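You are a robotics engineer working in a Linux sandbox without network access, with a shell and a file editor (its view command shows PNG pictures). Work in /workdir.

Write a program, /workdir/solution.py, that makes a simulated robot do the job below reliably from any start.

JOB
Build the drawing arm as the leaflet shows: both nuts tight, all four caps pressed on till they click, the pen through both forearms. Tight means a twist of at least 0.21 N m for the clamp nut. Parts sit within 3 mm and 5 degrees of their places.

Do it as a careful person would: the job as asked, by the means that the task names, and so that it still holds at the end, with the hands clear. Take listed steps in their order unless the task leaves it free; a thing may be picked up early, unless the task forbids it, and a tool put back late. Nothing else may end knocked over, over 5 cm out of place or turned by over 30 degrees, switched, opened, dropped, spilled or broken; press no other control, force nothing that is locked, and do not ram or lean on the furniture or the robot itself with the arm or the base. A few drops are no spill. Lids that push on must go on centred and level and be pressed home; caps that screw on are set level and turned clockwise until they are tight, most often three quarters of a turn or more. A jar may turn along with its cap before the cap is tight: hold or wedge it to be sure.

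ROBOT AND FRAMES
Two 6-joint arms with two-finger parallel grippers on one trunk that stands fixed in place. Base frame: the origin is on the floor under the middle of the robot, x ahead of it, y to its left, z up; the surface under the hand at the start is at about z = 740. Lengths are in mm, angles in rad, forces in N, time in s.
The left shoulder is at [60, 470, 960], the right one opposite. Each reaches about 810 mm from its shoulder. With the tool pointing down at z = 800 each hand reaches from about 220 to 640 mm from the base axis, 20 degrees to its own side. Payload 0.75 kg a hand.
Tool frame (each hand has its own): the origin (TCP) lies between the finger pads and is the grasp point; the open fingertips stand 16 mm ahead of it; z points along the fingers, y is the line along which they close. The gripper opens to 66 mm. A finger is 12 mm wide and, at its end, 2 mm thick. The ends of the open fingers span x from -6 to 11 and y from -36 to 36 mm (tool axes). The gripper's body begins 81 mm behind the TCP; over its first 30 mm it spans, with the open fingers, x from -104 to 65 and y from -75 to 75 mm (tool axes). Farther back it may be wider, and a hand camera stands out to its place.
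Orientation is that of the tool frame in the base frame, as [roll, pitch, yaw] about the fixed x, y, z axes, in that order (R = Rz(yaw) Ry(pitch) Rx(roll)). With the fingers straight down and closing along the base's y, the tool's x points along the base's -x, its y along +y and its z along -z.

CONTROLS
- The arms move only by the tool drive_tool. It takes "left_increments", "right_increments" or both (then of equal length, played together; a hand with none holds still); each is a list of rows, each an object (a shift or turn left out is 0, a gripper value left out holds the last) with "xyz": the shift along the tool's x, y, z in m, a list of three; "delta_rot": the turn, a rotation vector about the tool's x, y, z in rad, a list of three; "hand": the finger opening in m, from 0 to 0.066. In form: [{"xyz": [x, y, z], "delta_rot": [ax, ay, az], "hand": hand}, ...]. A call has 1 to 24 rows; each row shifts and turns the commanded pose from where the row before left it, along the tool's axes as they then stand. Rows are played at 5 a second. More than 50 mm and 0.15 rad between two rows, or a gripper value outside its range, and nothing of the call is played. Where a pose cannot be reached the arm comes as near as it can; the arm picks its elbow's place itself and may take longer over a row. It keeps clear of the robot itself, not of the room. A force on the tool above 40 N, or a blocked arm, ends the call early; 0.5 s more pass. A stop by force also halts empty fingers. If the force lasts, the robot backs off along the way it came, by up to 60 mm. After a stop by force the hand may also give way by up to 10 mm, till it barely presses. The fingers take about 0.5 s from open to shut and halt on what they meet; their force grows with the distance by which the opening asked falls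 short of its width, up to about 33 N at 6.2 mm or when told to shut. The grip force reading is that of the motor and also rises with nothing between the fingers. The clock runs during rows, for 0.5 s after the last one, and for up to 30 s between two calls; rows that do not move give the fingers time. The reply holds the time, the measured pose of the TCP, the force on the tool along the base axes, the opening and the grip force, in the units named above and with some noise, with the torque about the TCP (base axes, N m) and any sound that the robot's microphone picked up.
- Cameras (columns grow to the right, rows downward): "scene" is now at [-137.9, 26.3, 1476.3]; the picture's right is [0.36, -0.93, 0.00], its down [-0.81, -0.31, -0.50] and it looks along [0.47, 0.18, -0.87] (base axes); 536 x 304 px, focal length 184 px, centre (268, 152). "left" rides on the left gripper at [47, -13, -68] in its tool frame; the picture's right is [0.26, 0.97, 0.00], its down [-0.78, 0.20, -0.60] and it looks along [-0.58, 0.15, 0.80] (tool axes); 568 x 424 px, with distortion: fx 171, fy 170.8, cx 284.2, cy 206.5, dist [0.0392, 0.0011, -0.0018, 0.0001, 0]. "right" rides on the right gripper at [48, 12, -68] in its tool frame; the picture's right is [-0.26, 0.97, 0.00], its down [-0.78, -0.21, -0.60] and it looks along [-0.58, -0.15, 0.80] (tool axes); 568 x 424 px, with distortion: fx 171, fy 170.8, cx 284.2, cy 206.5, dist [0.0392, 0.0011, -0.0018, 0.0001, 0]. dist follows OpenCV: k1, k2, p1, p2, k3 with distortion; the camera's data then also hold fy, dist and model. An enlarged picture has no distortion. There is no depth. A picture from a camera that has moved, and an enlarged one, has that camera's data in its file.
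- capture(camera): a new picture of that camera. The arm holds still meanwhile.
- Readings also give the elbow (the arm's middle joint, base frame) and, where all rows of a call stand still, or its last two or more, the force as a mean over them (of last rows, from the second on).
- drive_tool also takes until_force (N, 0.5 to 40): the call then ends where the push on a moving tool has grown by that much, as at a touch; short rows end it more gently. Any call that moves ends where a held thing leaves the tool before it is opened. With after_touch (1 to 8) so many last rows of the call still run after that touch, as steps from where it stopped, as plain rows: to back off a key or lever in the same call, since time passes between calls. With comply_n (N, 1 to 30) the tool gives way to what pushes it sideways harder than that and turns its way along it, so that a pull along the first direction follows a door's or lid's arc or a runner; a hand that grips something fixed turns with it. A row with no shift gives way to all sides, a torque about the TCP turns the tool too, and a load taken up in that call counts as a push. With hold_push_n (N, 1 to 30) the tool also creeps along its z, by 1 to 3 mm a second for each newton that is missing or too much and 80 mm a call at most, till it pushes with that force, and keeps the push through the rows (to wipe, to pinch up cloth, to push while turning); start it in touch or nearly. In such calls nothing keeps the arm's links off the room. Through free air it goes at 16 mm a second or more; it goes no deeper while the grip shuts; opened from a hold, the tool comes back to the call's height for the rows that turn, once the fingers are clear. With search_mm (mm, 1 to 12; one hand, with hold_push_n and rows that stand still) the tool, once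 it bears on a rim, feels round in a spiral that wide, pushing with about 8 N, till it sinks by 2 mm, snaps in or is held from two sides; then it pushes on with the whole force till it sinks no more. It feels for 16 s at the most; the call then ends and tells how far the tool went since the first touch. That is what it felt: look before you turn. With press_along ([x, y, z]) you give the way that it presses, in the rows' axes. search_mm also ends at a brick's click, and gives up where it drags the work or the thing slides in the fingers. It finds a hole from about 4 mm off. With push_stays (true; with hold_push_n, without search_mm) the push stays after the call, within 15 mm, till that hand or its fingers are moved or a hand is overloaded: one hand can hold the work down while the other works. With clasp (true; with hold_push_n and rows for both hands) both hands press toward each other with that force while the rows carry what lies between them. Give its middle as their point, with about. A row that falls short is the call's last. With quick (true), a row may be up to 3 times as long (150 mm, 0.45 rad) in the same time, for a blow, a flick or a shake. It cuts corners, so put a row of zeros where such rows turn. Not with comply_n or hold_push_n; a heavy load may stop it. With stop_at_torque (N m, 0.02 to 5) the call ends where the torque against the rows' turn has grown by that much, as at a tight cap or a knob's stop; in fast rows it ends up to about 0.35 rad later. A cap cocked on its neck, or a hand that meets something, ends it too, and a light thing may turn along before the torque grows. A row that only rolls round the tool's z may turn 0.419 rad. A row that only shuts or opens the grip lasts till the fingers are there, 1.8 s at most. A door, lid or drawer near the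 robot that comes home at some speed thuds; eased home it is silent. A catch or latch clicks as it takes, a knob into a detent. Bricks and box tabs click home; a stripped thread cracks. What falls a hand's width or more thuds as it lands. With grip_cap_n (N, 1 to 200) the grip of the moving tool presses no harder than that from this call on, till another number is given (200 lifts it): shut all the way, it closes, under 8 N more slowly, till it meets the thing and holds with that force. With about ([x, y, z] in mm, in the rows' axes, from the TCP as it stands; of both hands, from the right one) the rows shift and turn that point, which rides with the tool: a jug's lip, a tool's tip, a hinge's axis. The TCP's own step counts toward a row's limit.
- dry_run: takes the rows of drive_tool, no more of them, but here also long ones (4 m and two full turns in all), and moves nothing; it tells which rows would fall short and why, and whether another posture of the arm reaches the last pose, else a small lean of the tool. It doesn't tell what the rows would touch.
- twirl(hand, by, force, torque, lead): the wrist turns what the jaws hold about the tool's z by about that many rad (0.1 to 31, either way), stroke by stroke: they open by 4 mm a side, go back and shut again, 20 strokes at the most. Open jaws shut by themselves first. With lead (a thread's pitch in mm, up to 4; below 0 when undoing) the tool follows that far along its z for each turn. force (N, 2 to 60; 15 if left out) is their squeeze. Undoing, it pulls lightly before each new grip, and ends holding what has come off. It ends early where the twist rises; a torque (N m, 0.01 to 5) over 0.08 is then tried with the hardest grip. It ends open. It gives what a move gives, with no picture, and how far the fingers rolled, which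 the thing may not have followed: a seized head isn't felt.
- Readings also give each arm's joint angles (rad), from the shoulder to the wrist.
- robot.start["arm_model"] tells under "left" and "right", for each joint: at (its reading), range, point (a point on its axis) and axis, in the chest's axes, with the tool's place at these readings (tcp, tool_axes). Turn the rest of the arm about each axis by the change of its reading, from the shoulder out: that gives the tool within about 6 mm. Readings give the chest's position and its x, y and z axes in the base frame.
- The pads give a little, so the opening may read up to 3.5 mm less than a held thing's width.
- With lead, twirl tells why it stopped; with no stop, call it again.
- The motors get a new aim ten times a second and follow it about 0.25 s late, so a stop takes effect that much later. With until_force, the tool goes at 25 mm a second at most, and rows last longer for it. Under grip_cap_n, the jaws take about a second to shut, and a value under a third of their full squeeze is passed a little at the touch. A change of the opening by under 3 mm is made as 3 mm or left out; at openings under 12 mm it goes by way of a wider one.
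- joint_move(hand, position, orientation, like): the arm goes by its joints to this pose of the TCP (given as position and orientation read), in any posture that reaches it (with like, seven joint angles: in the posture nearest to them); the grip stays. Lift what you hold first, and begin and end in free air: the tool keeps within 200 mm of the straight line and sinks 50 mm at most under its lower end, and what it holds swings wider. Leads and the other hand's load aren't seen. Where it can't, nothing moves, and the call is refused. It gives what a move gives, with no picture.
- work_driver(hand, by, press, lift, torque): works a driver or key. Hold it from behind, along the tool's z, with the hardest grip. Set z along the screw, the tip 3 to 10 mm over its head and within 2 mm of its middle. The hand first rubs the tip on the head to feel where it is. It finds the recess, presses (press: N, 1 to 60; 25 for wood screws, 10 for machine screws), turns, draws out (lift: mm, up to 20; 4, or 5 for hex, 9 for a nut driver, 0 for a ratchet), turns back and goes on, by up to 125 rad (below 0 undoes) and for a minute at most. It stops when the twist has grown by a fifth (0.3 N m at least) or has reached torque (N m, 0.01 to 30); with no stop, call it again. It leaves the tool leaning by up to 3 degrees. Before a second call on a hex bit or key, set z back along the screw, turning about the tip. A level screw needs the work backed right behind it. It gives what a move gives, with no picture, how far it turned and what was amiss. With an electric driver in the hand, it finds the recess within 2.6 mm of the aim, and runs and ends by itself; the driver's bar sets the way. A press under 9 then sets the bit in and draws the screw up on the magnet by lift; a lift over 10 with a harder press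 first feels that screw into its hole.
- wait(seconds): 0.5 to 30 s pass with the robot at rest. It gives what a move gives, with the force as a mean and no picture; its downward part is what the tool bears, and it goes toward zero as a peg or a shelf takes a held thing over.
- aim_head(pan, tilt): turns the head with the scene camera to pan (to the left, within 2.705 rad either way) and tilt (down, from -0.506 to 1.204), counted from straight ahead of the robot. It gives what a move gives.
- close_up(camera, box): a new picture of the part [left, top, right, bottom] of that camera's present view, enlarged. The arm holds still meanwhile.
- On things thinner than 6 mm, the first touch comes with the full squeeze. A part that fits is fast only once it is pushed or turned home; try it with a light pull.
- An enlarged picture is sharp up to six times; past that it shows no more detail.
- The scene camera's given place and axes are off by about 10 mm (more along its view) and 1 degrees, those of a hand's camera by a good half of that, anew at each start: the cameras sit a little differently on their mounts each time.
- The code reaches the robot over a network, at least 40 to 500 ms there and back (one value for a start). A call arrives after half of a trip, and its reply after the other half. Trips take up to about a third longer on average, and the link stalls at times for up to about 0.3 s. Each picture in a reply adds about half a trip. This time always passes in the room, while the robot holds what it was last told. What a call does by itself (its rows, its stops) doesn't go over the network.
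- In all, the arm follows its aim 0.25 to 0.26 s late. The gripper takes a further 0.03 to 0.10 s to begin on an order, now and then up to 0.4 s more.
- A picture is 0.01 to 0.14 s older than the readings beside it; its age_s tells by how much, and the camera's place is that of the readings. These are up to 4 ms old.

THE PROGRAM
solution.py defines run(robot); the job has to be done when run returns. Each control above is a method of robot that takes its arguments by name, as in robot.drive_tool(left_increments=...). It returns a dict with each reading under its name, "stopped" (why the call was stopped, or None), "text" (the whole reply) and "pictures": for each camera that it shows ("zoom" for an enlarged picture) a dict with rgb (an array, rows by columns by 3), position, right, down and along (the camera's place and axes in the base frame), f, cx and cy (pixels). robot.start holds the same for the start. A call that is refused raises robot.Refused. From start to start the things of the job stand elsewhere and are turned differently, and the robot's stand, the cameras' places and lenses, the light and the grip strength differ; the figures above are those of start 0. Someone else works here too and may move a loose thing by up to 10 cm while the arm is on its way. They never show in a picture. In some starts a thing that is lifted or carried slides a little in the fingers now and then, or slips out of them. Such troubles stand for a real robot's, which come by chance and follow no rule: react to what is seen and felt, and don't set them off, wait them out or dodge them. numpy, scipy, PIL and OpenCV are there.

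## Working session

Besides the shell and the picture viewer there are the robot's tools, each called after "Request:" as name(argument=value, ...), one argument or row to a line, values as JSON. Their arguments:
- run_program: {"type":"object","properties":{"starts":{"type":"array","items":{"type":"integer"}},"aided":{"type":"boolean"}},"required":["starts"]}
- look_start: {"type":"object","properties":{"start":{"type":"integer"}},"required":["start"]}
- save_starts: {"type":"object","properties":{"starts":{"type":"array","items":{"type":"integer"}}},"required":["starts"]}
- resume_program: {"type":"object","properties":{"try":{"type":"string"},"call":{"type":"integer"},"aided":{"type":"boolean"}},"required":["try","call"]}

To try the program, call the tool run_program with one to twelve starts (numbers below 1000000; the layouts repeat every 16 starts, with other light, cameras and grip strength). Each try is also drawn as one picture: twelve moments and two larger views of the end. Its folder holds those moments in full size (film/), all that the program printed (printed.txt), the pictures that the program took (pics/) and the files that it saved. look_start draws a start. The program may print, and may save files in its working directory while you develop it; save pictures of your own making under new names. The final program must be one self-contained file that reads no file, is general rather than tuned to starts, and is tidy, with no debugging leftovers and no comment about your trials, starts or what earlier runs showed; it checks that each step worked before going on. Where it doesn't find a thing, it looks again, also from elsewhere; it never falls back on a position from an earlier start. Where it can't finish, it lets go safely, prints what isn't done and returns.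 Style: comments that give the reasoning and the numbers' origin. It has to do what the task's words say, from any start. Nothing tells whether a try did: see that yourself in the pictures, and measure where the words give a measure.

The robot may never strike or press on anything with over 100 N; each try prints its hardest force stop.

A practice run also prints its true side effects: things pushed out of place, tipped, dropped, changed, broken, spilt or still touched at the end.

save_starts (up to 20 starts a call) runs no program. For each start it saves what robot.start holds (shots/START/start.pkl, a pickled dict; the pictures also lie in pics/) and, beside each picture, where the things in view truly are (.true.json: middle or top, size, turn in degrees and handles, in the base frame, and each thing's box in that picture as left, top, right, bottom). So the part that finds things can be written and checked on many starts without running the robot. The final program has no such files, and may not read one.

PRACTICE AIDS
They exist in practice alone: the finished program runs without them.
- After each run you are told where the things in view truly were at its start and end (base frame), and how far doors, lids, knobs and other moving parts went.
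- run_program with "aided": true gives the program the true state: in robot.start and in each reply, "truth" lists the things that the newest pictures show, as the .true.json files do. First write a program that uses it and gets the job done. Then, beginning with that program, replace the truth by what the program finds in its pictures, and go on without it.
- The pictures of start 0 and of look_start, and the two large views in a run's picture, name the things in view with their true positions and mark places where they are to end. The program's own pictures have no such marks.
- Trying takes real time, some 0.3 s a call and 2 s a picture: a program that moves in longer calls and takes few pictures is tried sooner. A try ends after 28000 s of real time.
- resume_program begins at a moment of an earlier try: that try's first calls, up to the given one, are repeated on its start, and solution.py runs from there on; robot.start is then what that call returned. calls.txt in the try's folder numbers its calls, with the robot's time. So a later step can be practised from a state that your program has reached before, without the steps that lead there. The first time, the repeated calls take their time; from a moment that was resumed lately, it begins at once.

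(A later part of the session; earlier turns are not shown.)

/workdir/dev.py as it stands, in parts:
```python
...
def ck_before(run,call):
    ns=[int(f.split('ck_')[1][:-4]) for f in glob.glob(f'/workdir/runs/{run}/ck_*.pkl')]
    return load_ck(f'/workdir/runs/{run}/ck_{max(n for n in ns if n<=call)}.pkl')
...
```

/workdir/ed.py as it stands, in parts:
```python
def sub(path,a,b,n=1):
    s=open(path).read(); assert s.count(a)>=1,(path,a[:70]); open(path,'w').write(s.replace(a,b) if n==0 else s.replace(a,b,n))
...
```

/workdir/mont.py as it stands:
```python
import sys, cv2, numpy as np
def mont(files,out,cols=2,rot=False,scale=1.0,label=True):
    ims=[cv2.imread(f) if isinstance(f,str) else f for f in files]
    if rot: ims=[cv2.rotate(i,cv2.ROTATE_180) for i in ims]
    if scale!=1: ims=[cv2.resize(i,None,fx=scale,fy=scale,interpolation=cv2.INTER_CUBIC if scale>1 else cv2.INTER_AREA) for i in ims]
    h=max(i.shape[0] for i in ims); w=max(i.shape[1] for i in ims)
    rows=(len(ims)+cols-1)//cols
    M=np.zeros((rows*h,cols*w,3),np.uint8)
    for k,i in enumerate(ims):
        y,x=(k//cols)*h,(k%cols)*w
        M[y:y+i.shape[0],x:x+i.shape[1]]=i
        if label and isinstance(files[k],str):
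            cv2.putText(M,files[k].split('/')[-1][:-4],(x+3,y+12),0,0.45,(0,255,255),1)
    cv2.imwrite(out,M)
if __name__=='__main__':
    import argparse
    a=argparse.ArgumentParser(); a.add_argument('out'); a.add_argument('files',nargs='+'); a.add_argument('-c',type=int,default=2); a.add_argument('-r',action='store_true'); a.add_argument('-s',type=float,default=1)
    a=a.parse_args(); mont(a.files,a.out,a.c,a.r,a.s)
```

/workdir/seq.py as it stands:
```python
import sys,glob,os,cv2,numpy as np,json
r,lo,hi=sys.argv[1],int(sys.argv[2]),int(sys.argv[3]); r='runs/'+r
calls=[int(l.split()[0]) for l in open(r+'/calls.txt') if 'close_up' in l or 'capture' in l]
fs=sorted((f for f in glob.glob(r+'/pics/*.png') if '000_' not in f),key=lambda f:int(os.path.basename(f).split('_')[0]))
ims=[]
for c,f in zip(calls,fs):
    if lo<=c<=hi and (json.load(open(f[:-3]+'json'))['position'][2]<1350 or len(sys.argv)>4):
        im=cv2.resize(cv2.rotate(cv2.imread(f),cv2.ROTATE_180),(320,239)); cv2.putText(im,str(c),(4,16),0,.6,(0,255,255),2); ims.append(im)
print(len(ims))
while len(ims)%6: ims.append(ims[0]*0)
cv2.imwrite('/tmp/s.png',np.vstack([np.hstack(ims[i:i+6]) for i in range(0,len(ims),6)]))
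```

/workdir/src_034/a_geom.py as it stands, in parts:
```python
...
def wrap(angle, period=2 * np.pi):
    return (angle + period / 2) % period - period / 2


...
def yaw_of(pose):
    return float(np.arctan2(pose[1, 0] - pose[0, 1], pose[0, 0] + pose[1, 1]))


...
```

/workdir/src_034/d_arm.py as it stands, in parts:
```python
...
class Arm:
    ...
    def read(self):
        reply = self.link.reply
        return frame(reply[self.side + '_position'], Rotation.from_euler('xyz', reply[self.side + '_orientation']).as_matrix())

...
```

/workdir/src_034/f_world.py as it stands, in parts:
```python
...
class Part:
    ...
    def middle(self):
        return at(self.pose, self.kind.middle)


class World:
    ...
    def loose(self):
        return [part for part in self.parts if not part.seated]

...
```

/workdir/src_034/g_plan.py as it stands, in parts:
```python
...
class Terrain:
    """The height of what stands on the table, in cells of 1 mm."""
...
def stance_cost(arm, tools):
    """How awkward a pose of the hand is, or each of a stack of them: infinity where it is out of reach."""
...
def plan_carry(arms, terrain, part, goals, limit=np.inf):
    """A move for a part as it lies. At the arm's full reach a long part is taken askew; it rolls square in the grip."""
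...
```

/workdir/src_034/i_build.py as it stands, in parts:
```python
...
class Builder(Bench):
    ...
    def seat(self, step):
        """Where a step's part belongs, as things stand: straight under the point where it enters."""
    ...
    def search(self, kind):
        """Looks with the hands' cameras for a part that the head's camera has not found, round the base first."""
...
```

View /tmp/m.png

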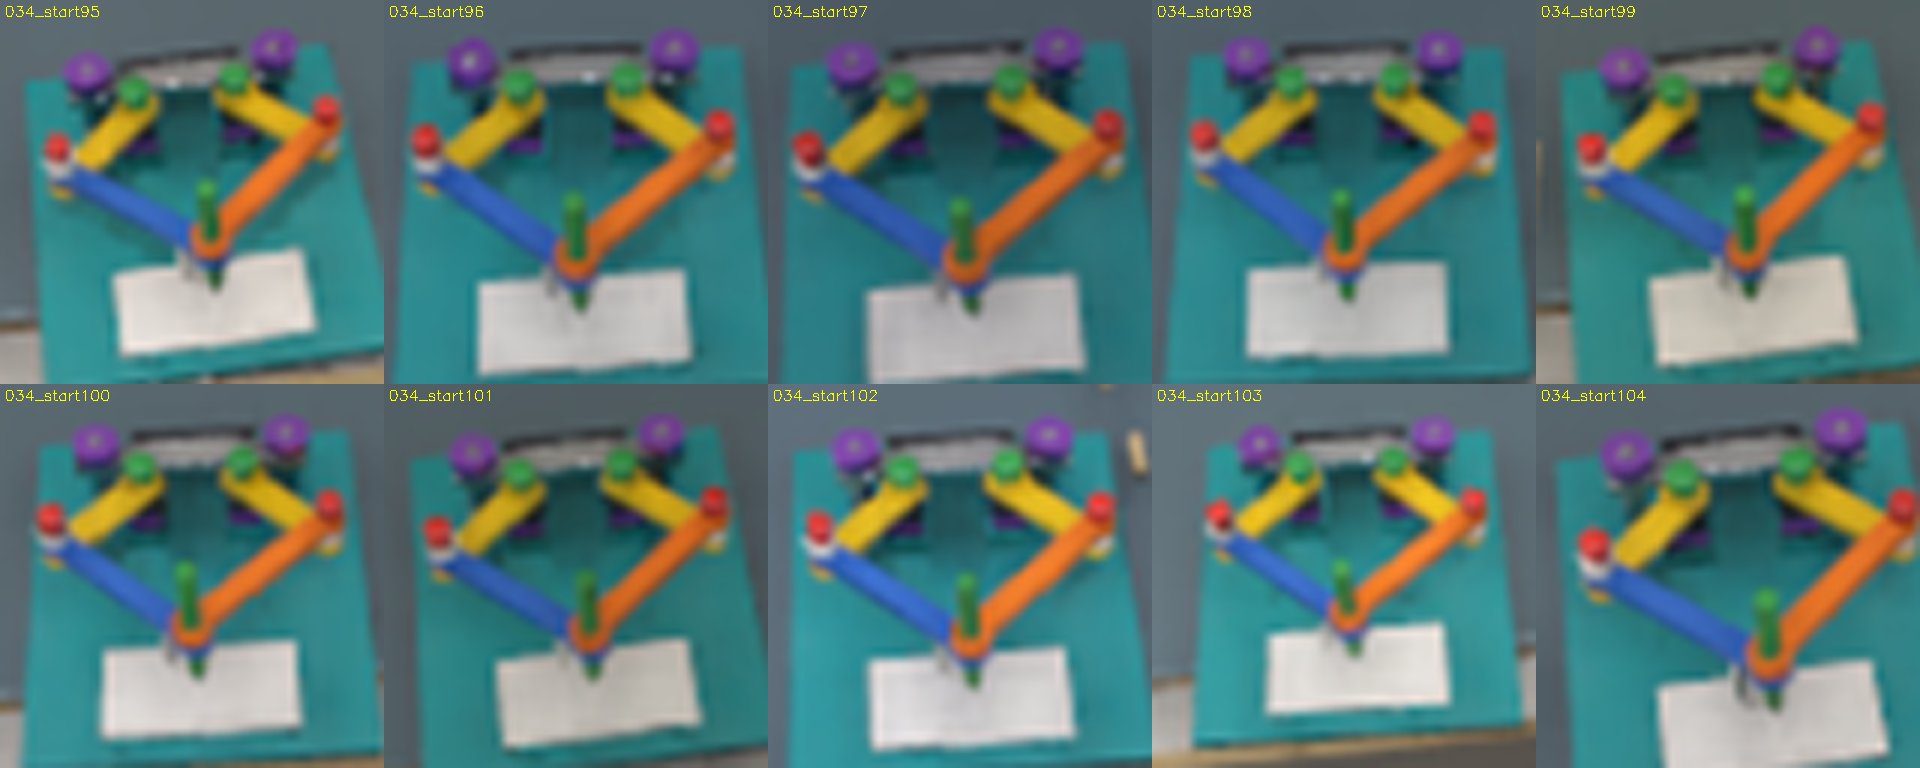

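View /workdir/runs/034_start104/film.png

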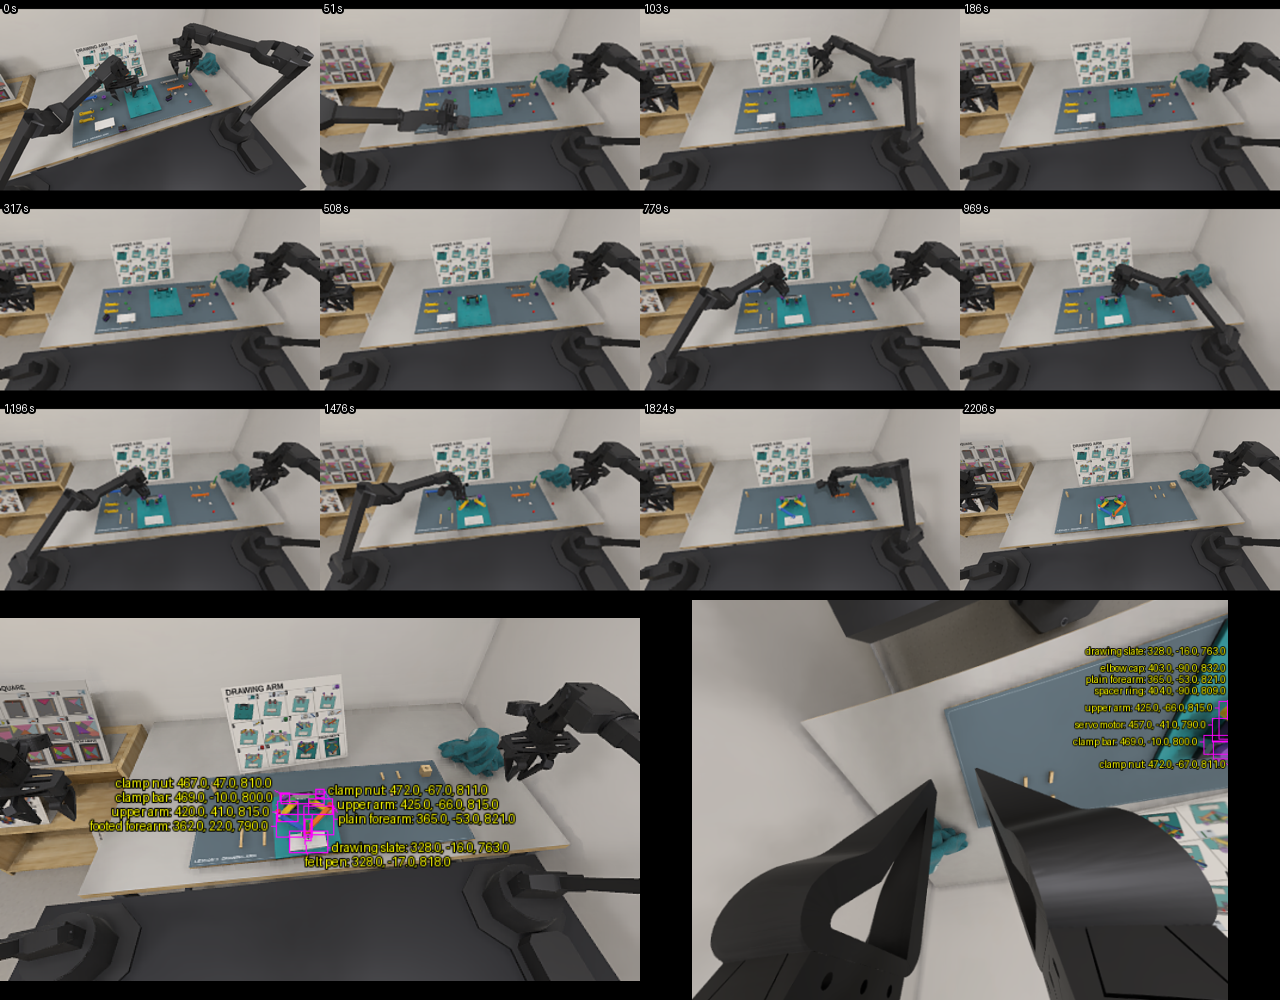

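```bash
cd /workdir; cat mock.py mockall.sh; cat src/g_plan.py; grep -h -A12 "TASK fit the slate" runs/032_start6[567]/log.txt | grep -E "move|TASK"
```

```text
# control flow + planning only: the beliefs are the truth, nothing touches
import sys,glob,os,time
os.makedirs('/tmp/mock',exist_ok=True); here='/workdir/'
for f in sorted(glob.glob(os.environ.get('MOCKSRC',here+'src')+'/*.py')): exec(compile(open(f).read(),f,'exec'))
os.chdir('/tmp/mock'); exec(open(here+'t/dbg.py').read()); LIMIT[0]=5000
def note(tag,view,items,*a): say(tag,*a)
def checkpoint(*a): pass
def fit(sights,pose,spread,reaches=0,prior=None): return pose,0.9,np.eye(6)
def slide(view,shape,pose,*a,**k): return 0.9,pose
def likeness(*a): return 0.9
def patches(*a): return []
def find_parts(view,world): return world.loose()
def stitch(p): return p[0]
Bench.survey=lambda s:s.park()
b=restore(None,sys.argv[1] if os.path.isabs(sys.argv[1]) else here+sys.argv[1])
class Mock:
    Refused=ValueError
    def __init__(s): s.aim={a.side:a.aim.copy() for a in b.arms}; s.r=dict(b.link.reply); s.width=None; s.start=b.start0
    def reply(s,**k):
        for side,p in s.aim.items():
            s.r[side+'_position']=p[:3,3].copy(); s.r[side+'_orientation']=Rotation.from_matrix(p[:3,:3]).as_euler('xyz')
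        return {**s.r,'stopped':None,'text':'','heard':None,**k}
    def drive_tool(s,**k):
        side='left' if 'left_increments' in k else 'right'; assert len(k[side+'_increments'])<=24; out={}
        arm=b.arms[side=='right']
        for row in k[side+'_increments']:
            xyz,rot=np.array(row.get('xyz',[0,0,0])),np.array(row.get('delta_rot',[0,0,0]))
            assert norm(xyz)<=.05 and (norm(rot)<=.15 or norm(rot[:2])+norm(xyz)==0 and norm(rot)<=.419),row
            s.aim[side]=s.aim[side]@untwist(np.r_[xyz*1000,rot])
            if 'hand' in row: s.r[side+'_opening']=row['hand']*1000 or (s.width or 28)-1.2
        if 'stop_at_torque' in k:
            step=b.undone()[0][2]
            if step.part.pose[2,3]-b.seat(step)[2,3]<1.2: out['stopped']='torque'; s.aim[side]=s.aim[side]@turn(-rot*len(k[side+'_increments'])*(.9 if k['stop_at_torque']>.11 else 0))
        names=[f.f_code.co_name for f,_ in traceback.walk_stack(None)]
        if ('press' in names and not b.link.count('snap')-b.link.count('pop')>len(b.built(SHAFT_CAP)+b.built(ELBOW_CAP))) or 'pinch' in names and k[side+'_increments'][0].get('hand')==0: out['heard']='snap'
        return s.reply(**out)
    def joint_move(s,hand,position,orientation,like):
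        s.aim[hand]=frame(position,Rotation.from_euler('xyz',orientation).as_matrix()); return s.reply()
    def close_up(s,camera,box):
        pose=b.eye if camera=='scene' else s.aim[camera]@b.arms[camera=='right'].given_mount
        return s.reply(pictures={'zoom':dict(rgb=np.zeros((42,56,3),np.uint8),f=30,cx=28,cy=21,position=pose[:3,3],right=pose[:3,0],down=pose[:3,1],along=pose[:3,2])})
m=b.link.robot=Mock()
Arm.SAG=Arm.FRICTION=np.zeros(6); Arm.push=property(lambda s:2.3); Arm.torque=property(lambda s:0.4)
_take=Bench.take
def take(self,part,move): m.width=move.grasp.width; _take(self,part,move); m.width=None
Bench.take=take
def identify(view,world,kind,*a): return 0.0,np.eye(4)
b.link.sounds=['snap']*len(b.built(SHAFT_CAP)+b.built(ELBOW_CAP))
if len(sys.argv)>2: exec(sys.argv[2])
t0=time.time(); b.build(); b.park()
print('next',[t[0] for t in b.undone()][:1],CALLS[0],round(time.time()-t0))
print(''.join(l[:95]+'\n' for l in open('log.txt').read().split('\n') if ' move ' in l or ' pinch ' in l and '[' in l or 'TASK' in l and 'fit' in l).replace('\n',' | ').replace('TASK fit the','\n'))
#!/bin/bash
# mock every layout from its set-up checkpoint
cd /workdir; rm -rf /tmp/mocksrc; cp -r src /tmp/mocksrc
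for d in "$@"; do
 ck=$(ls runs/$d/ck_*.pkl | sort -t_ -k3 -n | head -1)
 echo "== $d"; MOCKSRC=/tmp/mocksrc nice -n 19 timeout 600 python3 mock.py $ck 2>&1 | sed -E 's/\[[^]]*\] [0-9]+ [0-9]+ \|//g; s/ move / /g' | tr -d '\n' | cut -c1-1800; echo
done
# ----------------------------------------------------------------------------------------------
# Planning. The hand comes straight down on everything, so a map of heights tells where it fits.
# ----------------------------------------------------------------------------------------------

MOST_LEAN = rad(53)   # of the hand from the vertical
HOPELESS = 16.0       # the cost of a stopover that leads nowhere; an easy move costs about 1
STACK = 44.5          # an upper arm, the two layers on its pin and a cap that is not yet home
STAND_OFF = 32.0      # how far back from a pinch the level hand comes down
PINCH_HEIGHT = 950.0  # where the wrist changes from bent down to bent up


class Terrain:
    """The height of what stands on the table, in cells of 1 mm."""

    CORNER = np.array([100.0, -800.0])

    def __init__(self, world, *without):
        self.heights, self.grown, self.stances = np.full((1500, 760), TABLE, np.float32), {}, {}
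        self.failed = world.failed
        pieces = [at(pose, piece) for shape, pose in [(MAT_SHAPE, world.mat), (LEAFLET, world.leaflet)] + world.solids(*without)
                  for piece in shape.pieces]
        for part in world.loose():
            if part.kind in STAND_DEPTH and part not in without and tilt_of(part.pose) < 0.2:  # a touch tips it off its stand
                pieces += [(at(part.pose, piece)[:, None] + 6 * np.array([X, Y, -X, -Y])).reshape(-1, 3)
                           for piece in part.shape.pieces]
        for piece in sorted(pieces, key=lambda piece: piece[:, 2].max()):
            outline = cv2.convexHull(np.round((piece[:, :2] - self.CORNER) * 8).astype(np.int32))
            cv2.fillConvexPoly(self.heights, outline, float(piece[:, 2].max()), shift=3)

    def under(self, points, margin):
        """The greatest height within a margin of each point."""
        if margin not in self.grown:
            side = round(0.414 * margin)  # a square and a diamond add up to an octagon
            self.grown[margin] = cv2.dilate(cv2.dilate(self.heights, np.ones((2 * side + 1,) * 2)),
                                            cv2.getStructuringElement(cv2.MORPH_CROSS, (3, 3)), iterations=margin - side)
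        u, v = np.clip(np.round(points[:, :2] - self.CORNER).astype(int), 0, [759, 1499]).T
        return self.grown[margin][v, u]

    def room(self, points, margin):
        return float((points[:, 2] - self.under(points, margin)).min())

    def misgivings(self, tool, width, opening):
        """The cost of a narrow place for the fingers, and of a pose like one that has failed before."""
        narrow = [self.room(at(tool, finger_points(round(span))), margin) < 0
                  for span, margin in ((width, 5), (opening, 5), (width, 3))]
        narrow.append(self.room(at(tool, PALM_POINTS), 18) < 0)
        return 0.3 * sum(narrow) + sum(norm(gap(tool, other) / [25, 25, 25, 0.4, 0.4, 0.4]) < 1 for other in self.failed)

    def opening_for(self, tool, width):
        """The widest useful opening with which the hand fits round something here, or None."""
        if self.room(at(tool, PALM_POINTS), 7) > 4 and self.room(at(tool, finger_points(round(width))), 1) > 0.9:
            for spare in (16, 11, 7):
                opening = min(round(width + spare), 66)
                if self.room(at(tool, finger_points(opening)), 2) > 0.9:
                    return opening
        return None


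@functools.lru_cache(None)
def finger_points(opening):
    """Points on the fingers, and round the carriages at their roots, which reach 30 mm farther out."""
    roots = [(x, side * (opening / 2 + y), z)
             for x in (-20, -7, 6, 19, 31) for y in (20, 30) for z in (-50, -65, -80) for side in (1, -1)]
    return np.vstack([fingers_shape(opening).edges[:, :3], roots])


Grasp = collections.namedtuple('Grasp', 'tool middle width cost')  # tool and middle in the part's frame
Stance = collections.namedtuple('Stance', 'cost tool opening pose')  # the hand's pose, and the part's with it
Move = collections.namedtuple('Move', 'cost arm grasp take put stopover', defaults=[None])  # stopover: how it then lies


@functools.lru_cache(None)
def grasps_of(kind):
    """Every way to hold a part: at each of its grips, from all round the line of closing, more or less deep."""
    found, points = [], kind.shape.edges[:, :3]
    for (middle, line, width, cost), angle, back in itertools.product(kind.grips, np.arange(72) * np.pi / 36, (0, 1.6, 3.2)):
        approach = turn(line * angle)[:3, :3] @ (Y if line[2] else -Z)
        for closing in (line, -line):
            axes = np.array([cross(closing, approach), closing, approach]).T
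            tool = frame(middle - axes @ (PAD + [0, 0, back]), axes)
            local = at(inv(tool), points)
            if not fingers_shape(round(width + 1.4)).holds(local, 0) and not PALM.holds(local, 4):
                askew = 4 * abs(wrap(angle)) * (kind is NUT)  # a nut goes onto its stud best from an upright hand
                found.append(Grasp(tool, np.array(middle, float), width, cost + 0.12 * back + askew))
    return found


def near_trunk(tool):
    """Whether the robot would hold the hand back from its own body; the bounds are those that dry_run gives."""
    x, z = (tool[..., k, :3] @ PALM.corners.T + tool[..., k, 3:] for k in (0, 2))
    return (x < np.interp(z, (838, 880), (210, 176))).any(-1)


def stance_cost(arm, tools):
    """How awkward a pose of the hand is, or each of a stack of them: infinity where it is out of reach."""
    costs = np.full(tools.shape[:-2], np.inf)
    near = ((-tools[..., 2, 2] > math.cos(MOST_LEAN)) & (np.abs(tools[..., 2, 1]) < 0.3)
            & (arm.chain.stretch(tools) < STRETCH + 20))
    tools = tools[near]
    strain, lean = arm.strain(tools), np.arccos(np.minimum(-tools[:, 2, 2], 1))
    # The camera measures best across its line of sight, so that line should be steep.
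    slant = np.arccos(np.minimum(-tools[:, 2, :3] @ unit(PAD - arm.mount[:3, 3]), 1))
    cost = (0.7 * strain ** 2 + 0.8 * strain ** 4 + 20 * (strain - 1).clip(0) + 0.7 * lean ** 2
            + (slant - 0.5).clip(0) ** 2 + 2 * np.abs(tools[:, 2, 1]))
    costs[near] = np.where((strain < 1.15) & ~near_trunk(tools), cost, np.inf)
    return costs[()]


def skimming(arm, way, rooms, start, goal):
    """A level way, lowered in gentle slopes by the room to spare under it: what slips should not fall far and roll away."""
    for index, end in ((0, start), (-1, goal)):
        rooms[index] = min(rooms[index], way[index][2, 3] - end[2, 3])
    for share in (0.75, 0.66, 0.5, 0):
        lowest = np.array([shift(z=-room) @ pose for pose, room in zip(way, rooms)])
        rooms = rooms.clip(0) * np.where(near_trunk(shift(x=-10) @ lowest) | (arm.strain(lowest) > 1.15), share, 1)
    run = np.r_[0, np.cumsum(np.linalg.norm(np.diff(lowest[:, :2, 3], axis=0), axis=1).clip(6))]
    dips = (rooms + 0.7 * (np.abs(run[:, None] - run) - 20).clip(0)).min(1)  # level for half a row on either side
    return [shift(z=-dip) @ pose for pose, dip in zip(way, dips)]


class Stances:
    """For each arm and grasp, the ways to hold a part that is in one of some poses."""

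    def __init__(self, arms, terrain, kind, poses):
        self.terrain, self.grasps, self.found = terrain, grasps_of(kind), {}
        self.poses = np.array([pose @ alike for pose in poses for alike in kind.alike])
        tools = self.poses @ np.array([grasp.tool for grasp in self.grasps])[:, None]
        self.costs = np.array([stance_cost(arm, tools) for arm in arms])

    def best(self, index):
        """The cheapest stance at which the hand fits, or None; room to open wide is worth something."""
        if index not in self.found:
            grasp, best = self.grasps[index[1]], None
            for cost, pose in sorted(zip(self.costs[index], self.poses), key=score_of):
                if cost >= (best.cost if best else np.inf):
                    break
                tool = pose @ grasp.tool
                opening = self.terrain.opening_for(tool, grasp.width)
                if opening:
                    cost += 0.04 * (min(grasp.width + 16, 66) - opening) + self.terrain.misgivings(tool, grasp.width, opening)
                    if not best or cost < best.cost:
                        best = Stance(cost, tool, opening, pose)
            self.found[index] = best
        return self.found[index]


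def plan_move(arms, terrain, kind, starts, goals, limit=np.inf):
    """The cheapest way for one hand to carry a part from one of these poses to one of those, or None."""
    def stances(poses):
        key = np.array(poses).tobytes()
        if key not in terrain.stances:
            terrain.stances[key] = Stances(arms, terrain, kind, poses)
        return terrain.stances[key]

    takes, puts, best = stances(starts), stances(goals), None
    least = takes.costs.min(2) + puts.costs.min(2) + [grasp.cost for grasp in takes.grasps]
    for index in zip(*np.unravel_index(np.argsort(least, axis=None), least.shape)):
        if least[index] >= limit:
            break
        grasp, take = takes.grasps[index[1]], takes.best(index)
        put = take and puts.best(index)
        if put and grasp.cost + take.cost + put.cost < limit:
            limit = grasp.cost + take.cost + put.cost
            best = Move(limit, arms[index[0]], grasp, take, put)
    return best


def plan_carry(arms, terrain, part, goals, limit=np.inf):
    """A move for a part as it lies. At the arm's full reach a long part is taken askew; it rolls square in the grip."""
    move = plan_move(arms, terrain, part.kind, [part.pose], goals, limit)
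    if move is None and part.kind.fold < 24 and limit == np.inf:
        axis = frame([0, 0, part.kind.grips[0][0][2]])
        rolled = [part.pose @ axis @ turn(X * roll) @ inv(axis) for roll in (-0.22, -0.16, -0.1, 0.1, 0.16, 0.22)]
        move = plan_move(arms, terrain, part.kind, rolled, goals)
    return move


def free_spots(arms, world, terrain, part, keep_out, reach):
    """Level places with so many mm of room all round, the handiest for both arms first."""
    grid = np.array([(x, y, 0.0) for x in range(265, 600, 15) for y in range(-405, 406, 15)])
    grid[:, 2] = world.level(grid)
    rim = [world.level(grid + reach * turn(Z * k * np.pi / 4)[:3, 0]) == grid[:, 2] for k in range(8)]
    safe = [world.in_bounds(spot - 50 * X) for spot in grid]  # well back from the table's edge
    grid = grid[np.all(rim, 0) & safe & (grid[:, 2] <= MAT + 10)
                & (terrain.under(grid, reach) < grid[:, 2] + 1) & ~keep_out(grid, reach)]
    far = np.max([np.linalg.norm(grid - arm.chain.shoulder, axis=1) for arm in arms], 0)
    spots = []
    for spot in grid[np.argsort(far + 0.3 * np.linalg.norm(grid - part.middle, axis=1))]:
        if all(norm(spot - other) > 50 for other in spots):
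            spots.append(spot)
    return spots[:12]


def nowhere(points, margin):
    return np.zeros(len(points), bool)


def plan_stopover(arms, world, part, seats, keep_out=nowhere):
    """A move that puts a part down more upright, or where a hand can take it on to its seat: (cost of both, move)."""
    kind, terrain, best = part.kind, Terrain(world, part), (np.inf, None)
    # The slate lies handy for both arms, but a white ring would not show on it.
    spots = [[*other.middle[:2], MAT + 16] for other in world.parts if other.seated and other.kind is SLATE and kind is not RING]
    spots += free_spots(arms, world, terrain, part, keep_out, min(int(kind.radius) + 16, 34))

    def lies_free(pose):
        points = at(pose, kind.shape.edges[::3, :3])
        level = world.level(points, 4)
        return (np.ptp(np.r_[level, world.level(points, -4)]) == 0 and terrain.under(points, 8).max() < level[0] + 1
                and not keep_out(points, 8).any())

    def places(rest):
        """For each spot, the poses in which the part may lie there in this way, and those to let it go in.

        A small part that is being turned over is let go 0.2 rad short of it and falls the rest, which spares the hand some lean.
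        """
        axis = cross(part.pose[2, :3], rest[2, :3])
        short = rest @ turn(0.2 * unit(axis)) if norm(axis) > 0.8 and not kind.stand else rest
        yaws = np.arange(0, 2 * np.pi / (kind.fold if abs(short[2, 2]) > 0.99 else 1), np.pi / 6)
        if kind in STAND_DEPTH and rest is UPRIGHT:
            return [[(world.stands[kind] @ turn(Z * yaw),) * 2
                     for yaw in yaws if abs(wrap(yaw)) < 0.6]] if kind in world.stands else []
        pairs = [[(kind.lying(rest, *spot, yaw), kind.lying(short, *spot, yaw)) for yaw in yaws] for spot in spots
                 if rest is not OVER or norm(spot - part.middle) > 40]
        return list(filter(None, ([pair for pair in choices if lies_free(pair[0])] for choices in pairs)))

    def onward(pose):
        """The cost of the rest of the way: to the seat, or at least to an upright stopover."""
        move = seats and plan_move(arms, terrain, kind, [pose], seats)
        if move or abs(pose[2, 2]) > 0.9:
            return move.cost if move else 8.0
        move = plan_move(arms, terrain, kind, [pose], [pose for pose, _ in sum(upright[:2], [])][::3])
        return move.cost + 3 if move else HOPELESS

    # One grip turns a part by a quarter turn at most, and only where the hand has room to lean both ways.
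    # So a part that is upside down, or lies awkwardly, goes onto its side, or to a handier place, first.
    upright = places(UPRIGHT)
    for rest in sorted(kind.rests, key=tilt_of):
        for count, pairs in enumerate(upright if rest is UPRIGHT else places(rest)):
            if count >= 2 and best[0] < 3.5 or count >= 5 and (best[0] < 4.5 or not seats) or count >= 9:
                break
            for pose, goal in pairs:
                move = plan_carry(arms, terrain, part, [goal], best[0])
                if move:
                    best = min(best, (move.cost + onward(pose), move._replace(stopover=pose)), key=score_of)
        if best[0] < HOPELESS:
            break
    return best


def plan_pinch(arms, world, upper):
    """An arm and a nearly level pose of its hand, with one finger under an upper arm's end and the other over the cap there.

    The hand dips just enough for its body to clear the mat. The lower finger then meets the end's near rim and the
    upper one the dome's far side, and the line between the two is square to the pads.
    """
    stack = [part for part in world.parts if norm((part.pose[:3, 3] - at(upper.pose, UPPER * X))[:2]) < 8 and part.seated]
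    whole, beneath, choices = Terrain(world), Terrain(world, upper, *stack), []
    for heading, dip, side in itertools.product(rad(np.arange(-60, 61, 15)), rad(np.arange(15, 32, 4)), (1, -1)):
        outward, _, up = (turn(Z * heading) @ turn(-Y * dip))[:3, :3].T
        rim = UPPER * X + 9 * turn(Z * heading)[:3, 0]
        middle = rim + up * (up @ (UPPER * X + STACK * Z - rim) / 2 + 0.5)  # an upper arm lifts more freely than it sinks
        tool = upper.pose @ frame(middle, np.array([cross(outward, side * up), side * up, -outward]).T) @ frame(-PAD) @ shift(z=8)
        ready = tool @ shift(z=-STAND_OFF)
        room = min(min(terrain.room(at(pose, PALM_POINTS), 10), terrain.room(at(pose, finger_points(66)), 4))
                   for terrain, pose in ((beneath, tool), (whole, ready)))
        if room > 8 and not near_trunk(shift(x=-15) @ ready):
            for arm in arms:
                strain = max(arm.strain(pose, -1) for pose in (tool, ready, shift(z=PINCH_HEIGHT - ready[2, 3]) @ ready))
                choices.append((strain + 2 * dip + 0.5 * abs(heading) + whole.misgivings(ready, 66, 66)
                                + 9 * (strain > 1), arm, tool))
    if not choices or min(choices, key=score_of)[0] > 9:
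        raise Trouble('no hand gets round the elbow')
    return min(choices, key=score_of)[1:]
152 TASK fit the slate
166 move left True 0.18 lean 0.00 [0.0 0.0 5.5] 66 66
150 TASK fit the slate
164 move left True 0.17 lean 0.00 [0.0 0.0 5.5] 66 66
206 TASK fit the slate
220 move left True 0.26 lean 10.00 [0.0 0.0 5.5] 66 66
```

```bash
cd /workdir && ls v pics | head -60; ls runs | head -20
```

```text
pics:

v:
012_start0.png
012_start13.png
012_start3.png
012_start4.png
012_start7.png
012_start9.png
013_start1.png
013_start12.png
013_start14.png
013_start15.png
013_start6.png
a.png
b.png
c.png
m.png
m0.png
m2.png
m4.png
m9.png
side12.png
side15.png
002_start1
003_start0
004_start0
005_start12
006_start12
007_start10
007_start12
007_start5
008_start12
009_start12
010_start12
011_start12
011_start28
012_start0
012_start13
012_start3
012_start4
012_start7
012_start9
013_start1
```

```bash
cd /workdir && cat > an80.py <<'EOF'
from dev import *
import multiprocessing as mp, re
def one(run):
    out=run+' '
    log=open(f'runs/{run}/log.txt').read()
    for name in ('slate','clamp bar'):
        m=re.search(r'(\d+) TASK fit the '+name,log)
        if not m: continue
        b=ck_before(run,int(m.group(1))); w=b.world
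        step=[s for s in b.steps if s.name==name][0]
        ps=[p for p in w.loose() if p.kind is step.kind]
        if not ps: continue
        part=ps[0]; kind=part.kind; al=kind.alike; seat=b.seat(step)
        out+=f'| {name} yaw {np.degrees(wrap(yaw_of(part.pose)-yaw_of(seat))):.0f} '
        kind.alike=al[:1]
        for a in al:
            mv=plan_carry(b.arms,Terrain(w,part),part,[seat@a])
            out+=' none' if mv is None else f' [{mv.arm.side[0]} {mv.cost:.2f} lean {np.degrees(np.arcsin(mv.put.tool[2,0])):.0f} x{mv.grasp.middle[0]:.0f} camy {mv.put.tool[1,0]:.0f}]'
        kind.alike=al
    return out
runs=sorted(os.path.basename(r) for pat in ('030','031','032') for r in glob.glob(f'runs/{pat}_start*') if os.path.exists(r+'/log.txt'))
with mp.Pool(2) as p:
    for r,o in zip(runs,p.imap(one,runs)): print(int(r.split('start')[1])%16,o,flush=True)
EOF
timeout 400 python3 an80.py
```

```text
0 030_start48 | slate yaw -1  [l 0.25 lean 0 x0 camy -1] [l 0.24 lean 0 x0 camy -1]| clamp bar yaw -1  [r 2.04 lean -25 x0 camy -1] [r 4.21 lean 20 x0 camy 1]
1 030_start49 | slate yaw -1  [l 0.16 lean 0 x0 camy -1] [l 0.15 lean 0 x0 camy -1]| clamp bar yaw -2  [r 2.67 lean -35 x15 camy -1] [r 2.82 lean 25 x0 camy 1]
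2 030_start50 | slate yaw -1  [l 0.35 lean 0 x0 camy -1] [l 0.24 lean 5 x0 camy -1]| clamp bar yaw -2  [r 1.96 lean -20 x0 camy -1] [r 6.12 lean 15 x0 camy 1]
3 030_start51 | slate yaw 1  [l 0.20 lean 0 x0 camy -1] [l 0.20 lean 0 x0 camy -1]| clamp bar yaw 0  [r 1.71 lean -20 x0 camy -1] [r 7.07 lean 10 x0 camy 1]
4 030_start52 | slate yaw 0  [l 0.25 lean 5 x0 camy -1] [l 0.24 lean 5 x0 camy -1]| clamp bar yaw -0  [r 1.84 lean -20 x0 camy -1] [r 2.15 lean 20 x0 camy 1]
6 030_start54 | slate yaw -2  [l 0.40 lean 0 x0 camy -1] [l 0.27 lean 10 x0 camy -1]| clamp bar yaw -2  [r 1.55 lean -25 x0 camy -1] [r 3.10 lean -20 x0 camy -1]
8 030_start56 | slate yaw 2  [l 0.33 lean 5 x0 camy -1] [l 0.26 lean 10 x0 camy -1]| clamp bar yaw 1  [r 0.93 lean -20 x0 camy -1] [r 0.74 lean 20 x0 camy 1]
9 030_start57 | slate yaw 0  [l 0.24 lean 0 x0 camy -1] [l 0.23 lean 0 x0 camy -1]| clamp bar yaw -0  [r 1.70 lean -25 x0 camy -1] [r 4.13 lean 20 x-15 camy 1]
11 030_start59 | slate yaw 0  [l 0.22 lean 0 x0 camy -1] [l 0.21 lean 0 x0 camy -1]| clamp bar yaw -0  [r 1.64 lean -25 x0 camy -1] [r 3.11 lean 15 x0 camy 1]
13 030_start61 | slate yaw 1  [l 0.93 lean 25 x0 camy -1] [l 3.72 lean -15 x0 camy 1]| clamp bar yaw 0  [r 2.50 lean -20 x0 camy -1] [r 4.11 lean -15 x0 camy -1]
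14 030_start62 | slate yaw 1  [l 0.17 lean 0 x0 camy -1] [l 0.16 lean 0 x0 camy -1]| clamp bar yaw 1  [r 1.77 lean -20 x0 camy -1] [r 2.26 lean 20 x0 camy 1]
15 030_start63 | slate yaw 0  [l 0.23 lean 5 x0 camy -1] [l 0.23 lean 5 x0 camy -1]| clamp bar yaw 0  none none
1 032_start65 | slate yaw 1  [l 0.19 lean 0 x0 camy -1] [l 0.18 lean 0 x0 camy -1]| clamp bar yaw 1  [r 1.13 lean -25 x0 camy -1] [r 2.94 lean 15 x0 camy 1]
2 032_start66 | slate yaw -1  [l 0.18 lean 0 x0 camy -1] [l 0.17 lean 0 x0 camy -1]| clamp bar yaw -1  [r 1.21 lean -25 x0 camy -1] [r 4.12 lean 15 x0 camy 1]
3 032_start67 | slate yaw -0  [l 0.28 lean 5 x0 camy -1] [l 0.26 lean 10 x0 camy -1]| clamp bar yaw -1  [r 1.91 lean -20 x0 camy -1] [r 9.73 lean 10 x0 camy 1]
5 032_start69 | slate yaw 1  [l 0.31 lean 0 x0 camy -1] [l 0.23 lean 5 x0 camy -1]| clamp bar yaw 1  [r 1.13 lean -20 x0 camy -1] [r 1.62 lean 20 x0 camy 1]
6 032_start70 | slate yaw -1  [l 0.23 lean 0 x0 camy -1] [l 0.11 lean 5 x0 camy -1]| clamp bar yaw -1  [r 1.91 lean -25 x0 camy -1] [r 3.48 lean -20 x0 camy -1]
7 032_start71 | slate yaw 1  [l 0.11 lean 0 x0 camy -1] [l 0.10 lean 0 x0 camy -1]| clamp bar yaw 0  [r 2.48 lean -20 x0 camy -1] [r 4.15 lean -15 x0 camy -1]
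9 032_start73 | slate yaw 0  [l 0.23 lean 0 x0 camy -1] [l 0.22 lean 0 x0 camy -1]| clamp bar yaw -1  [r 1.90 lean -25 x0 camy -1] [r 4.17 lean 20 x-15 camy 1]
10 032_start74 | slate yaw 0  [l 0.10 lean 0 x0 camy -1] [l 0.09 lean 0 x0 camy -1]| clamp bar yaw -0  [r 2.44 lean -25 x0 camy -1] [r 8.10 lean -15 x0 camy -1]
12 032_start76 | slate yaw 1  [l 0.41 lean 5 x0 camy -1] [l 0.28 lean 10 x0 camy -1]| clamp bar yaw 0  [r 0.89 lean -20 x0 camy -1] [r 0.39 lean 25 x0 camy 1]
13 032_start77 | slate yaw -0  [l 0.77 lean 25 x0 camy -1] [l 3.68 lean -15 x0 camy 1]| clamp bar yaw -1  [r 2.49 lean -25 x0 camy -1] [r 4.26 lean -15 x0 camy -1]
14 032_start78 | slate yaw 1  [l 0.13 lean 0 x0 camy -1] [l 0.13 lean 0 x0 camy -1]| clamp bar yaw 1  [r 1.24 lean -20 x0 camy -1] [r 2.01 lean 20 x0 camy 1]
15 032_start79 | slate yaw 1  [l 0.37 lean 10 x0 camy -1] [l 0.37 lean 10 x0 camy -1]| clamp bar yaw 1  [r 11.68 lean -30 x0 camy -1] none
```

```bash
cd /workdir && python3 seq.py 034_start102 60 420
```

```text
34
```

View /tmp/s.png

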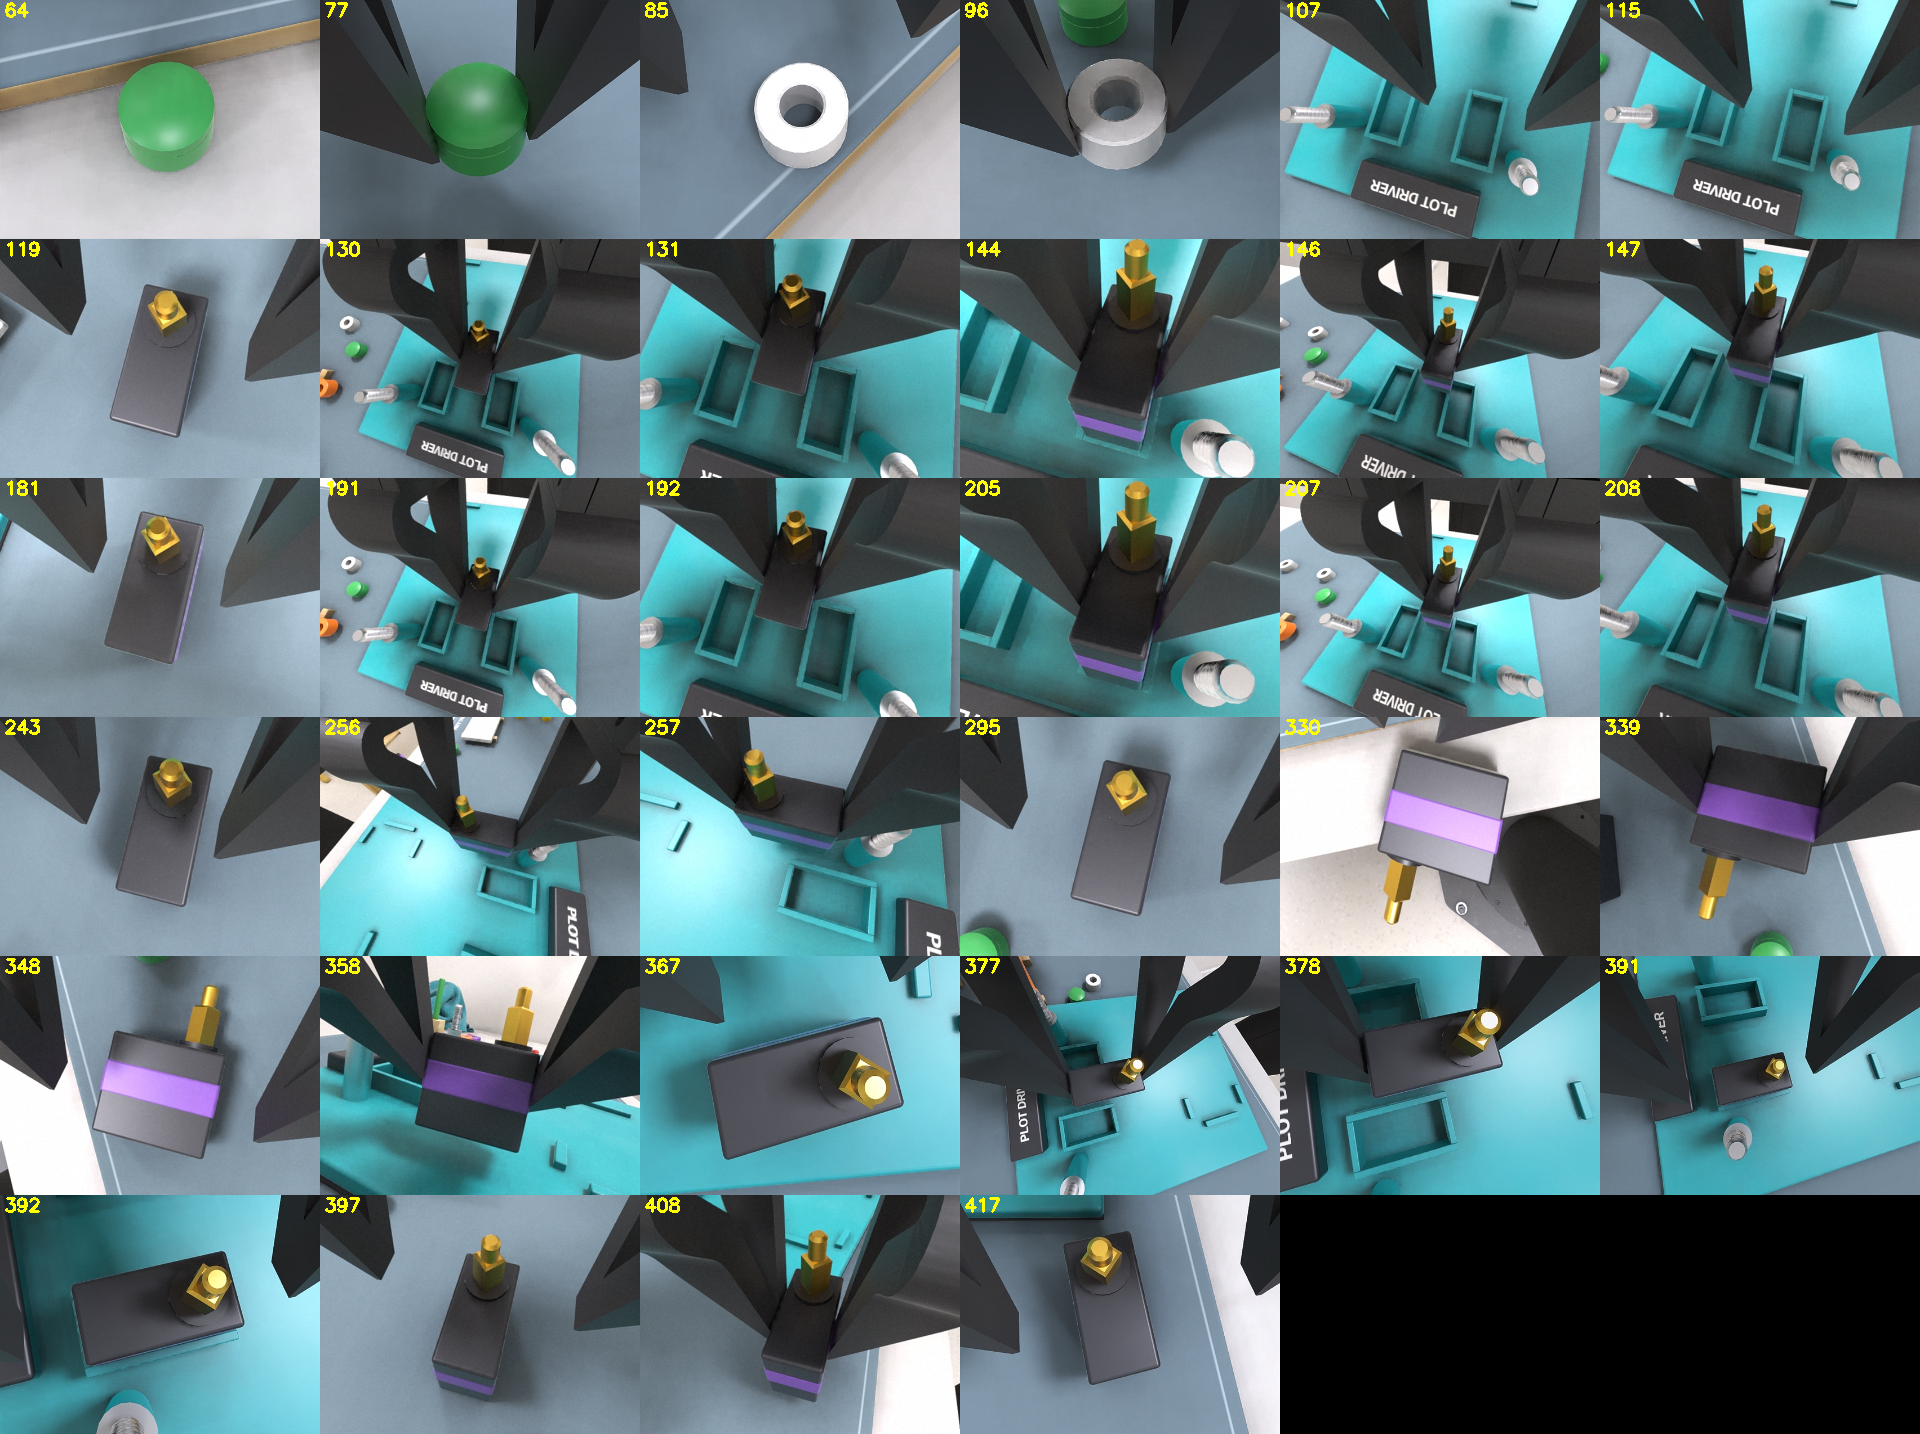

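```bash
cd /workdir && cat > e32.py <<'EOF'
from ed import *
sub('src/g_plan.py',"""        self.costs = np.array([stance_cost(arm, tools) for arm in arms])
""","""        self.costs = np.array([stance_cost(arm, tools) for arm in arms])
        if kind.fold == 2:  # the slate and the bar are not swung half round unless that is much the easier
            self.costs[..., 1::2] += 1.5
""")
EOF
python3 e32.py; python3 seq.py 034_start101 330 720; sed -n '/def wind/,/def point_at/p' src/d_arm.py | head -70
```

```text
27
    def winding(self, force, point):
        """How far the joints' aims must lead for a point of the tool to push down with a force."""
        pose, jacobian = self.chain.forward(self.angles)
        return jacobian.T @ np.r_[-force * Z, cross(pose[:3, :3] @ point, -force * Z)] / self.STIFFNESS

    def line(self, a, b, step):
        way = gap(a, b)
        count = int(max(norm(way[:3]), norm(way[3:]) * 250) / step) + 1
        return [self.angles_for(moved(a, way * (k + 1) / count)) for k in range(count)]

    def glide(self, pose, step=12.0, **options):
        """A straight move, at so many mm a row."""
        self.follow(self.line(self.pose, pose, step), **options)

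    def drop_in(self, pose, learn):
        """Comes down onto a pose so that every joint arrives turning the way that a further descent turns it."""
        angles = self.angles_for(pose)
        back = self.angles_for(shift(z=6) @ pose) - angles
        back = np.where(back < -2e-3, -1, 1) * np.maximum(np.abs(back), [0.004, 0.008, 0.008, 0.006, 0.006, 0.006])
        self.follow([angles + share * back for share in (1.3, 1.3, 1, 0.6, 0.25, 0)], learn=learn)

    def settle(self, pose, tolerance, point=PAD):
        """Drops in until a point of the tool is that near its goal sideways; the arm's scatter is about 0.5 mm."""
        for count, learn in enumerate((0.8, 0.7, 0.5, 0.5, 0.5)):
            self.drop_in(pose, learn)
            miss = self.miss(pose, point)
            if max(norm(miss[:2]), abs(miss[2]) / 2.2, 60 * norm(gap(self.pose, pose)[3:])) < tolerance * (1 + 0.25 * count):
                break
            if count >= 2 and miss[2] < -6:
                raise Trouble(f'something is under the {self.side} hand')
        self.idle_pushes.append(self.push)
        say('settled', count + 1, miss[:3], 'push', self.push, 'bias', self.bias * 1000 / [1, 1, 1, 57.3, 57.3, 57.3])

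    def grip(self, opening, rows=3, **options):
        """Moves the fingers alone."""
        self.gripped = None
        self.play([self.aim] * rows, opening, **options)

    def roll(self, angle, step=0.41):
        """Turns the last joint alone, clockwise as seen from behind the hand."""
        count = int(abs(angle) / step) + 1
        self.send([{'delta_rot': [0, 0, angle / count]}] * count + [{}], self.aim @ turn(Z * angle))

    def wind(self, angle, step, torque):
        """Rolls until the twist has grown by a torque (N m). Returns why it stopped, if it did, and how far it got."""
        before, count = self.wrist, int(angle / step) + 1
        rows = [{'delta_rot': [0, 0, angle / count]}] * count
        stopped = self.link.call('drive_tool', **{self.side + '_increments': rows}, stop_at_torque=torque)['stopped']
        say('wound', self.wrist - before, self.torque, self.opening, str(stopped)[:40])
        if stopped:
            self.sync(self.angles)
        else:
            self.aim = self.aim @ turn(Z * angle)
        return stopped, self.wrist - before

    def arc(self, first, last):
        """A way by the joints, at a brisk pace."""
        count = int((np.abs(last - first) / [0.07, 0.07, 0.09, 0.14, 0.14, 0.14]).max()) + 1
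        return [first + (last - first) * (k + 1) / count for k in range(count)]

    def swing_to(self, angles, **options):
        self.follow(self.arc(self.angles, angles), **options)

    def raised(self, pose, height):
        """A pose taken up to a height, and drawn in toward the shoulder as far as that needs."""
        pose = shift(z=max(height - pose[2, 3], 0)) @ pose
        inward = unit((self.chain.shoulder - at(pose, self.chain.wrist_in_tool)) * [1, 1, 0])
        while self.chain.stretch(frame(-self.offset) @ pose) > STRETCH + 3:
            pose = frame(2 * inward) @ pose
        return pose
```

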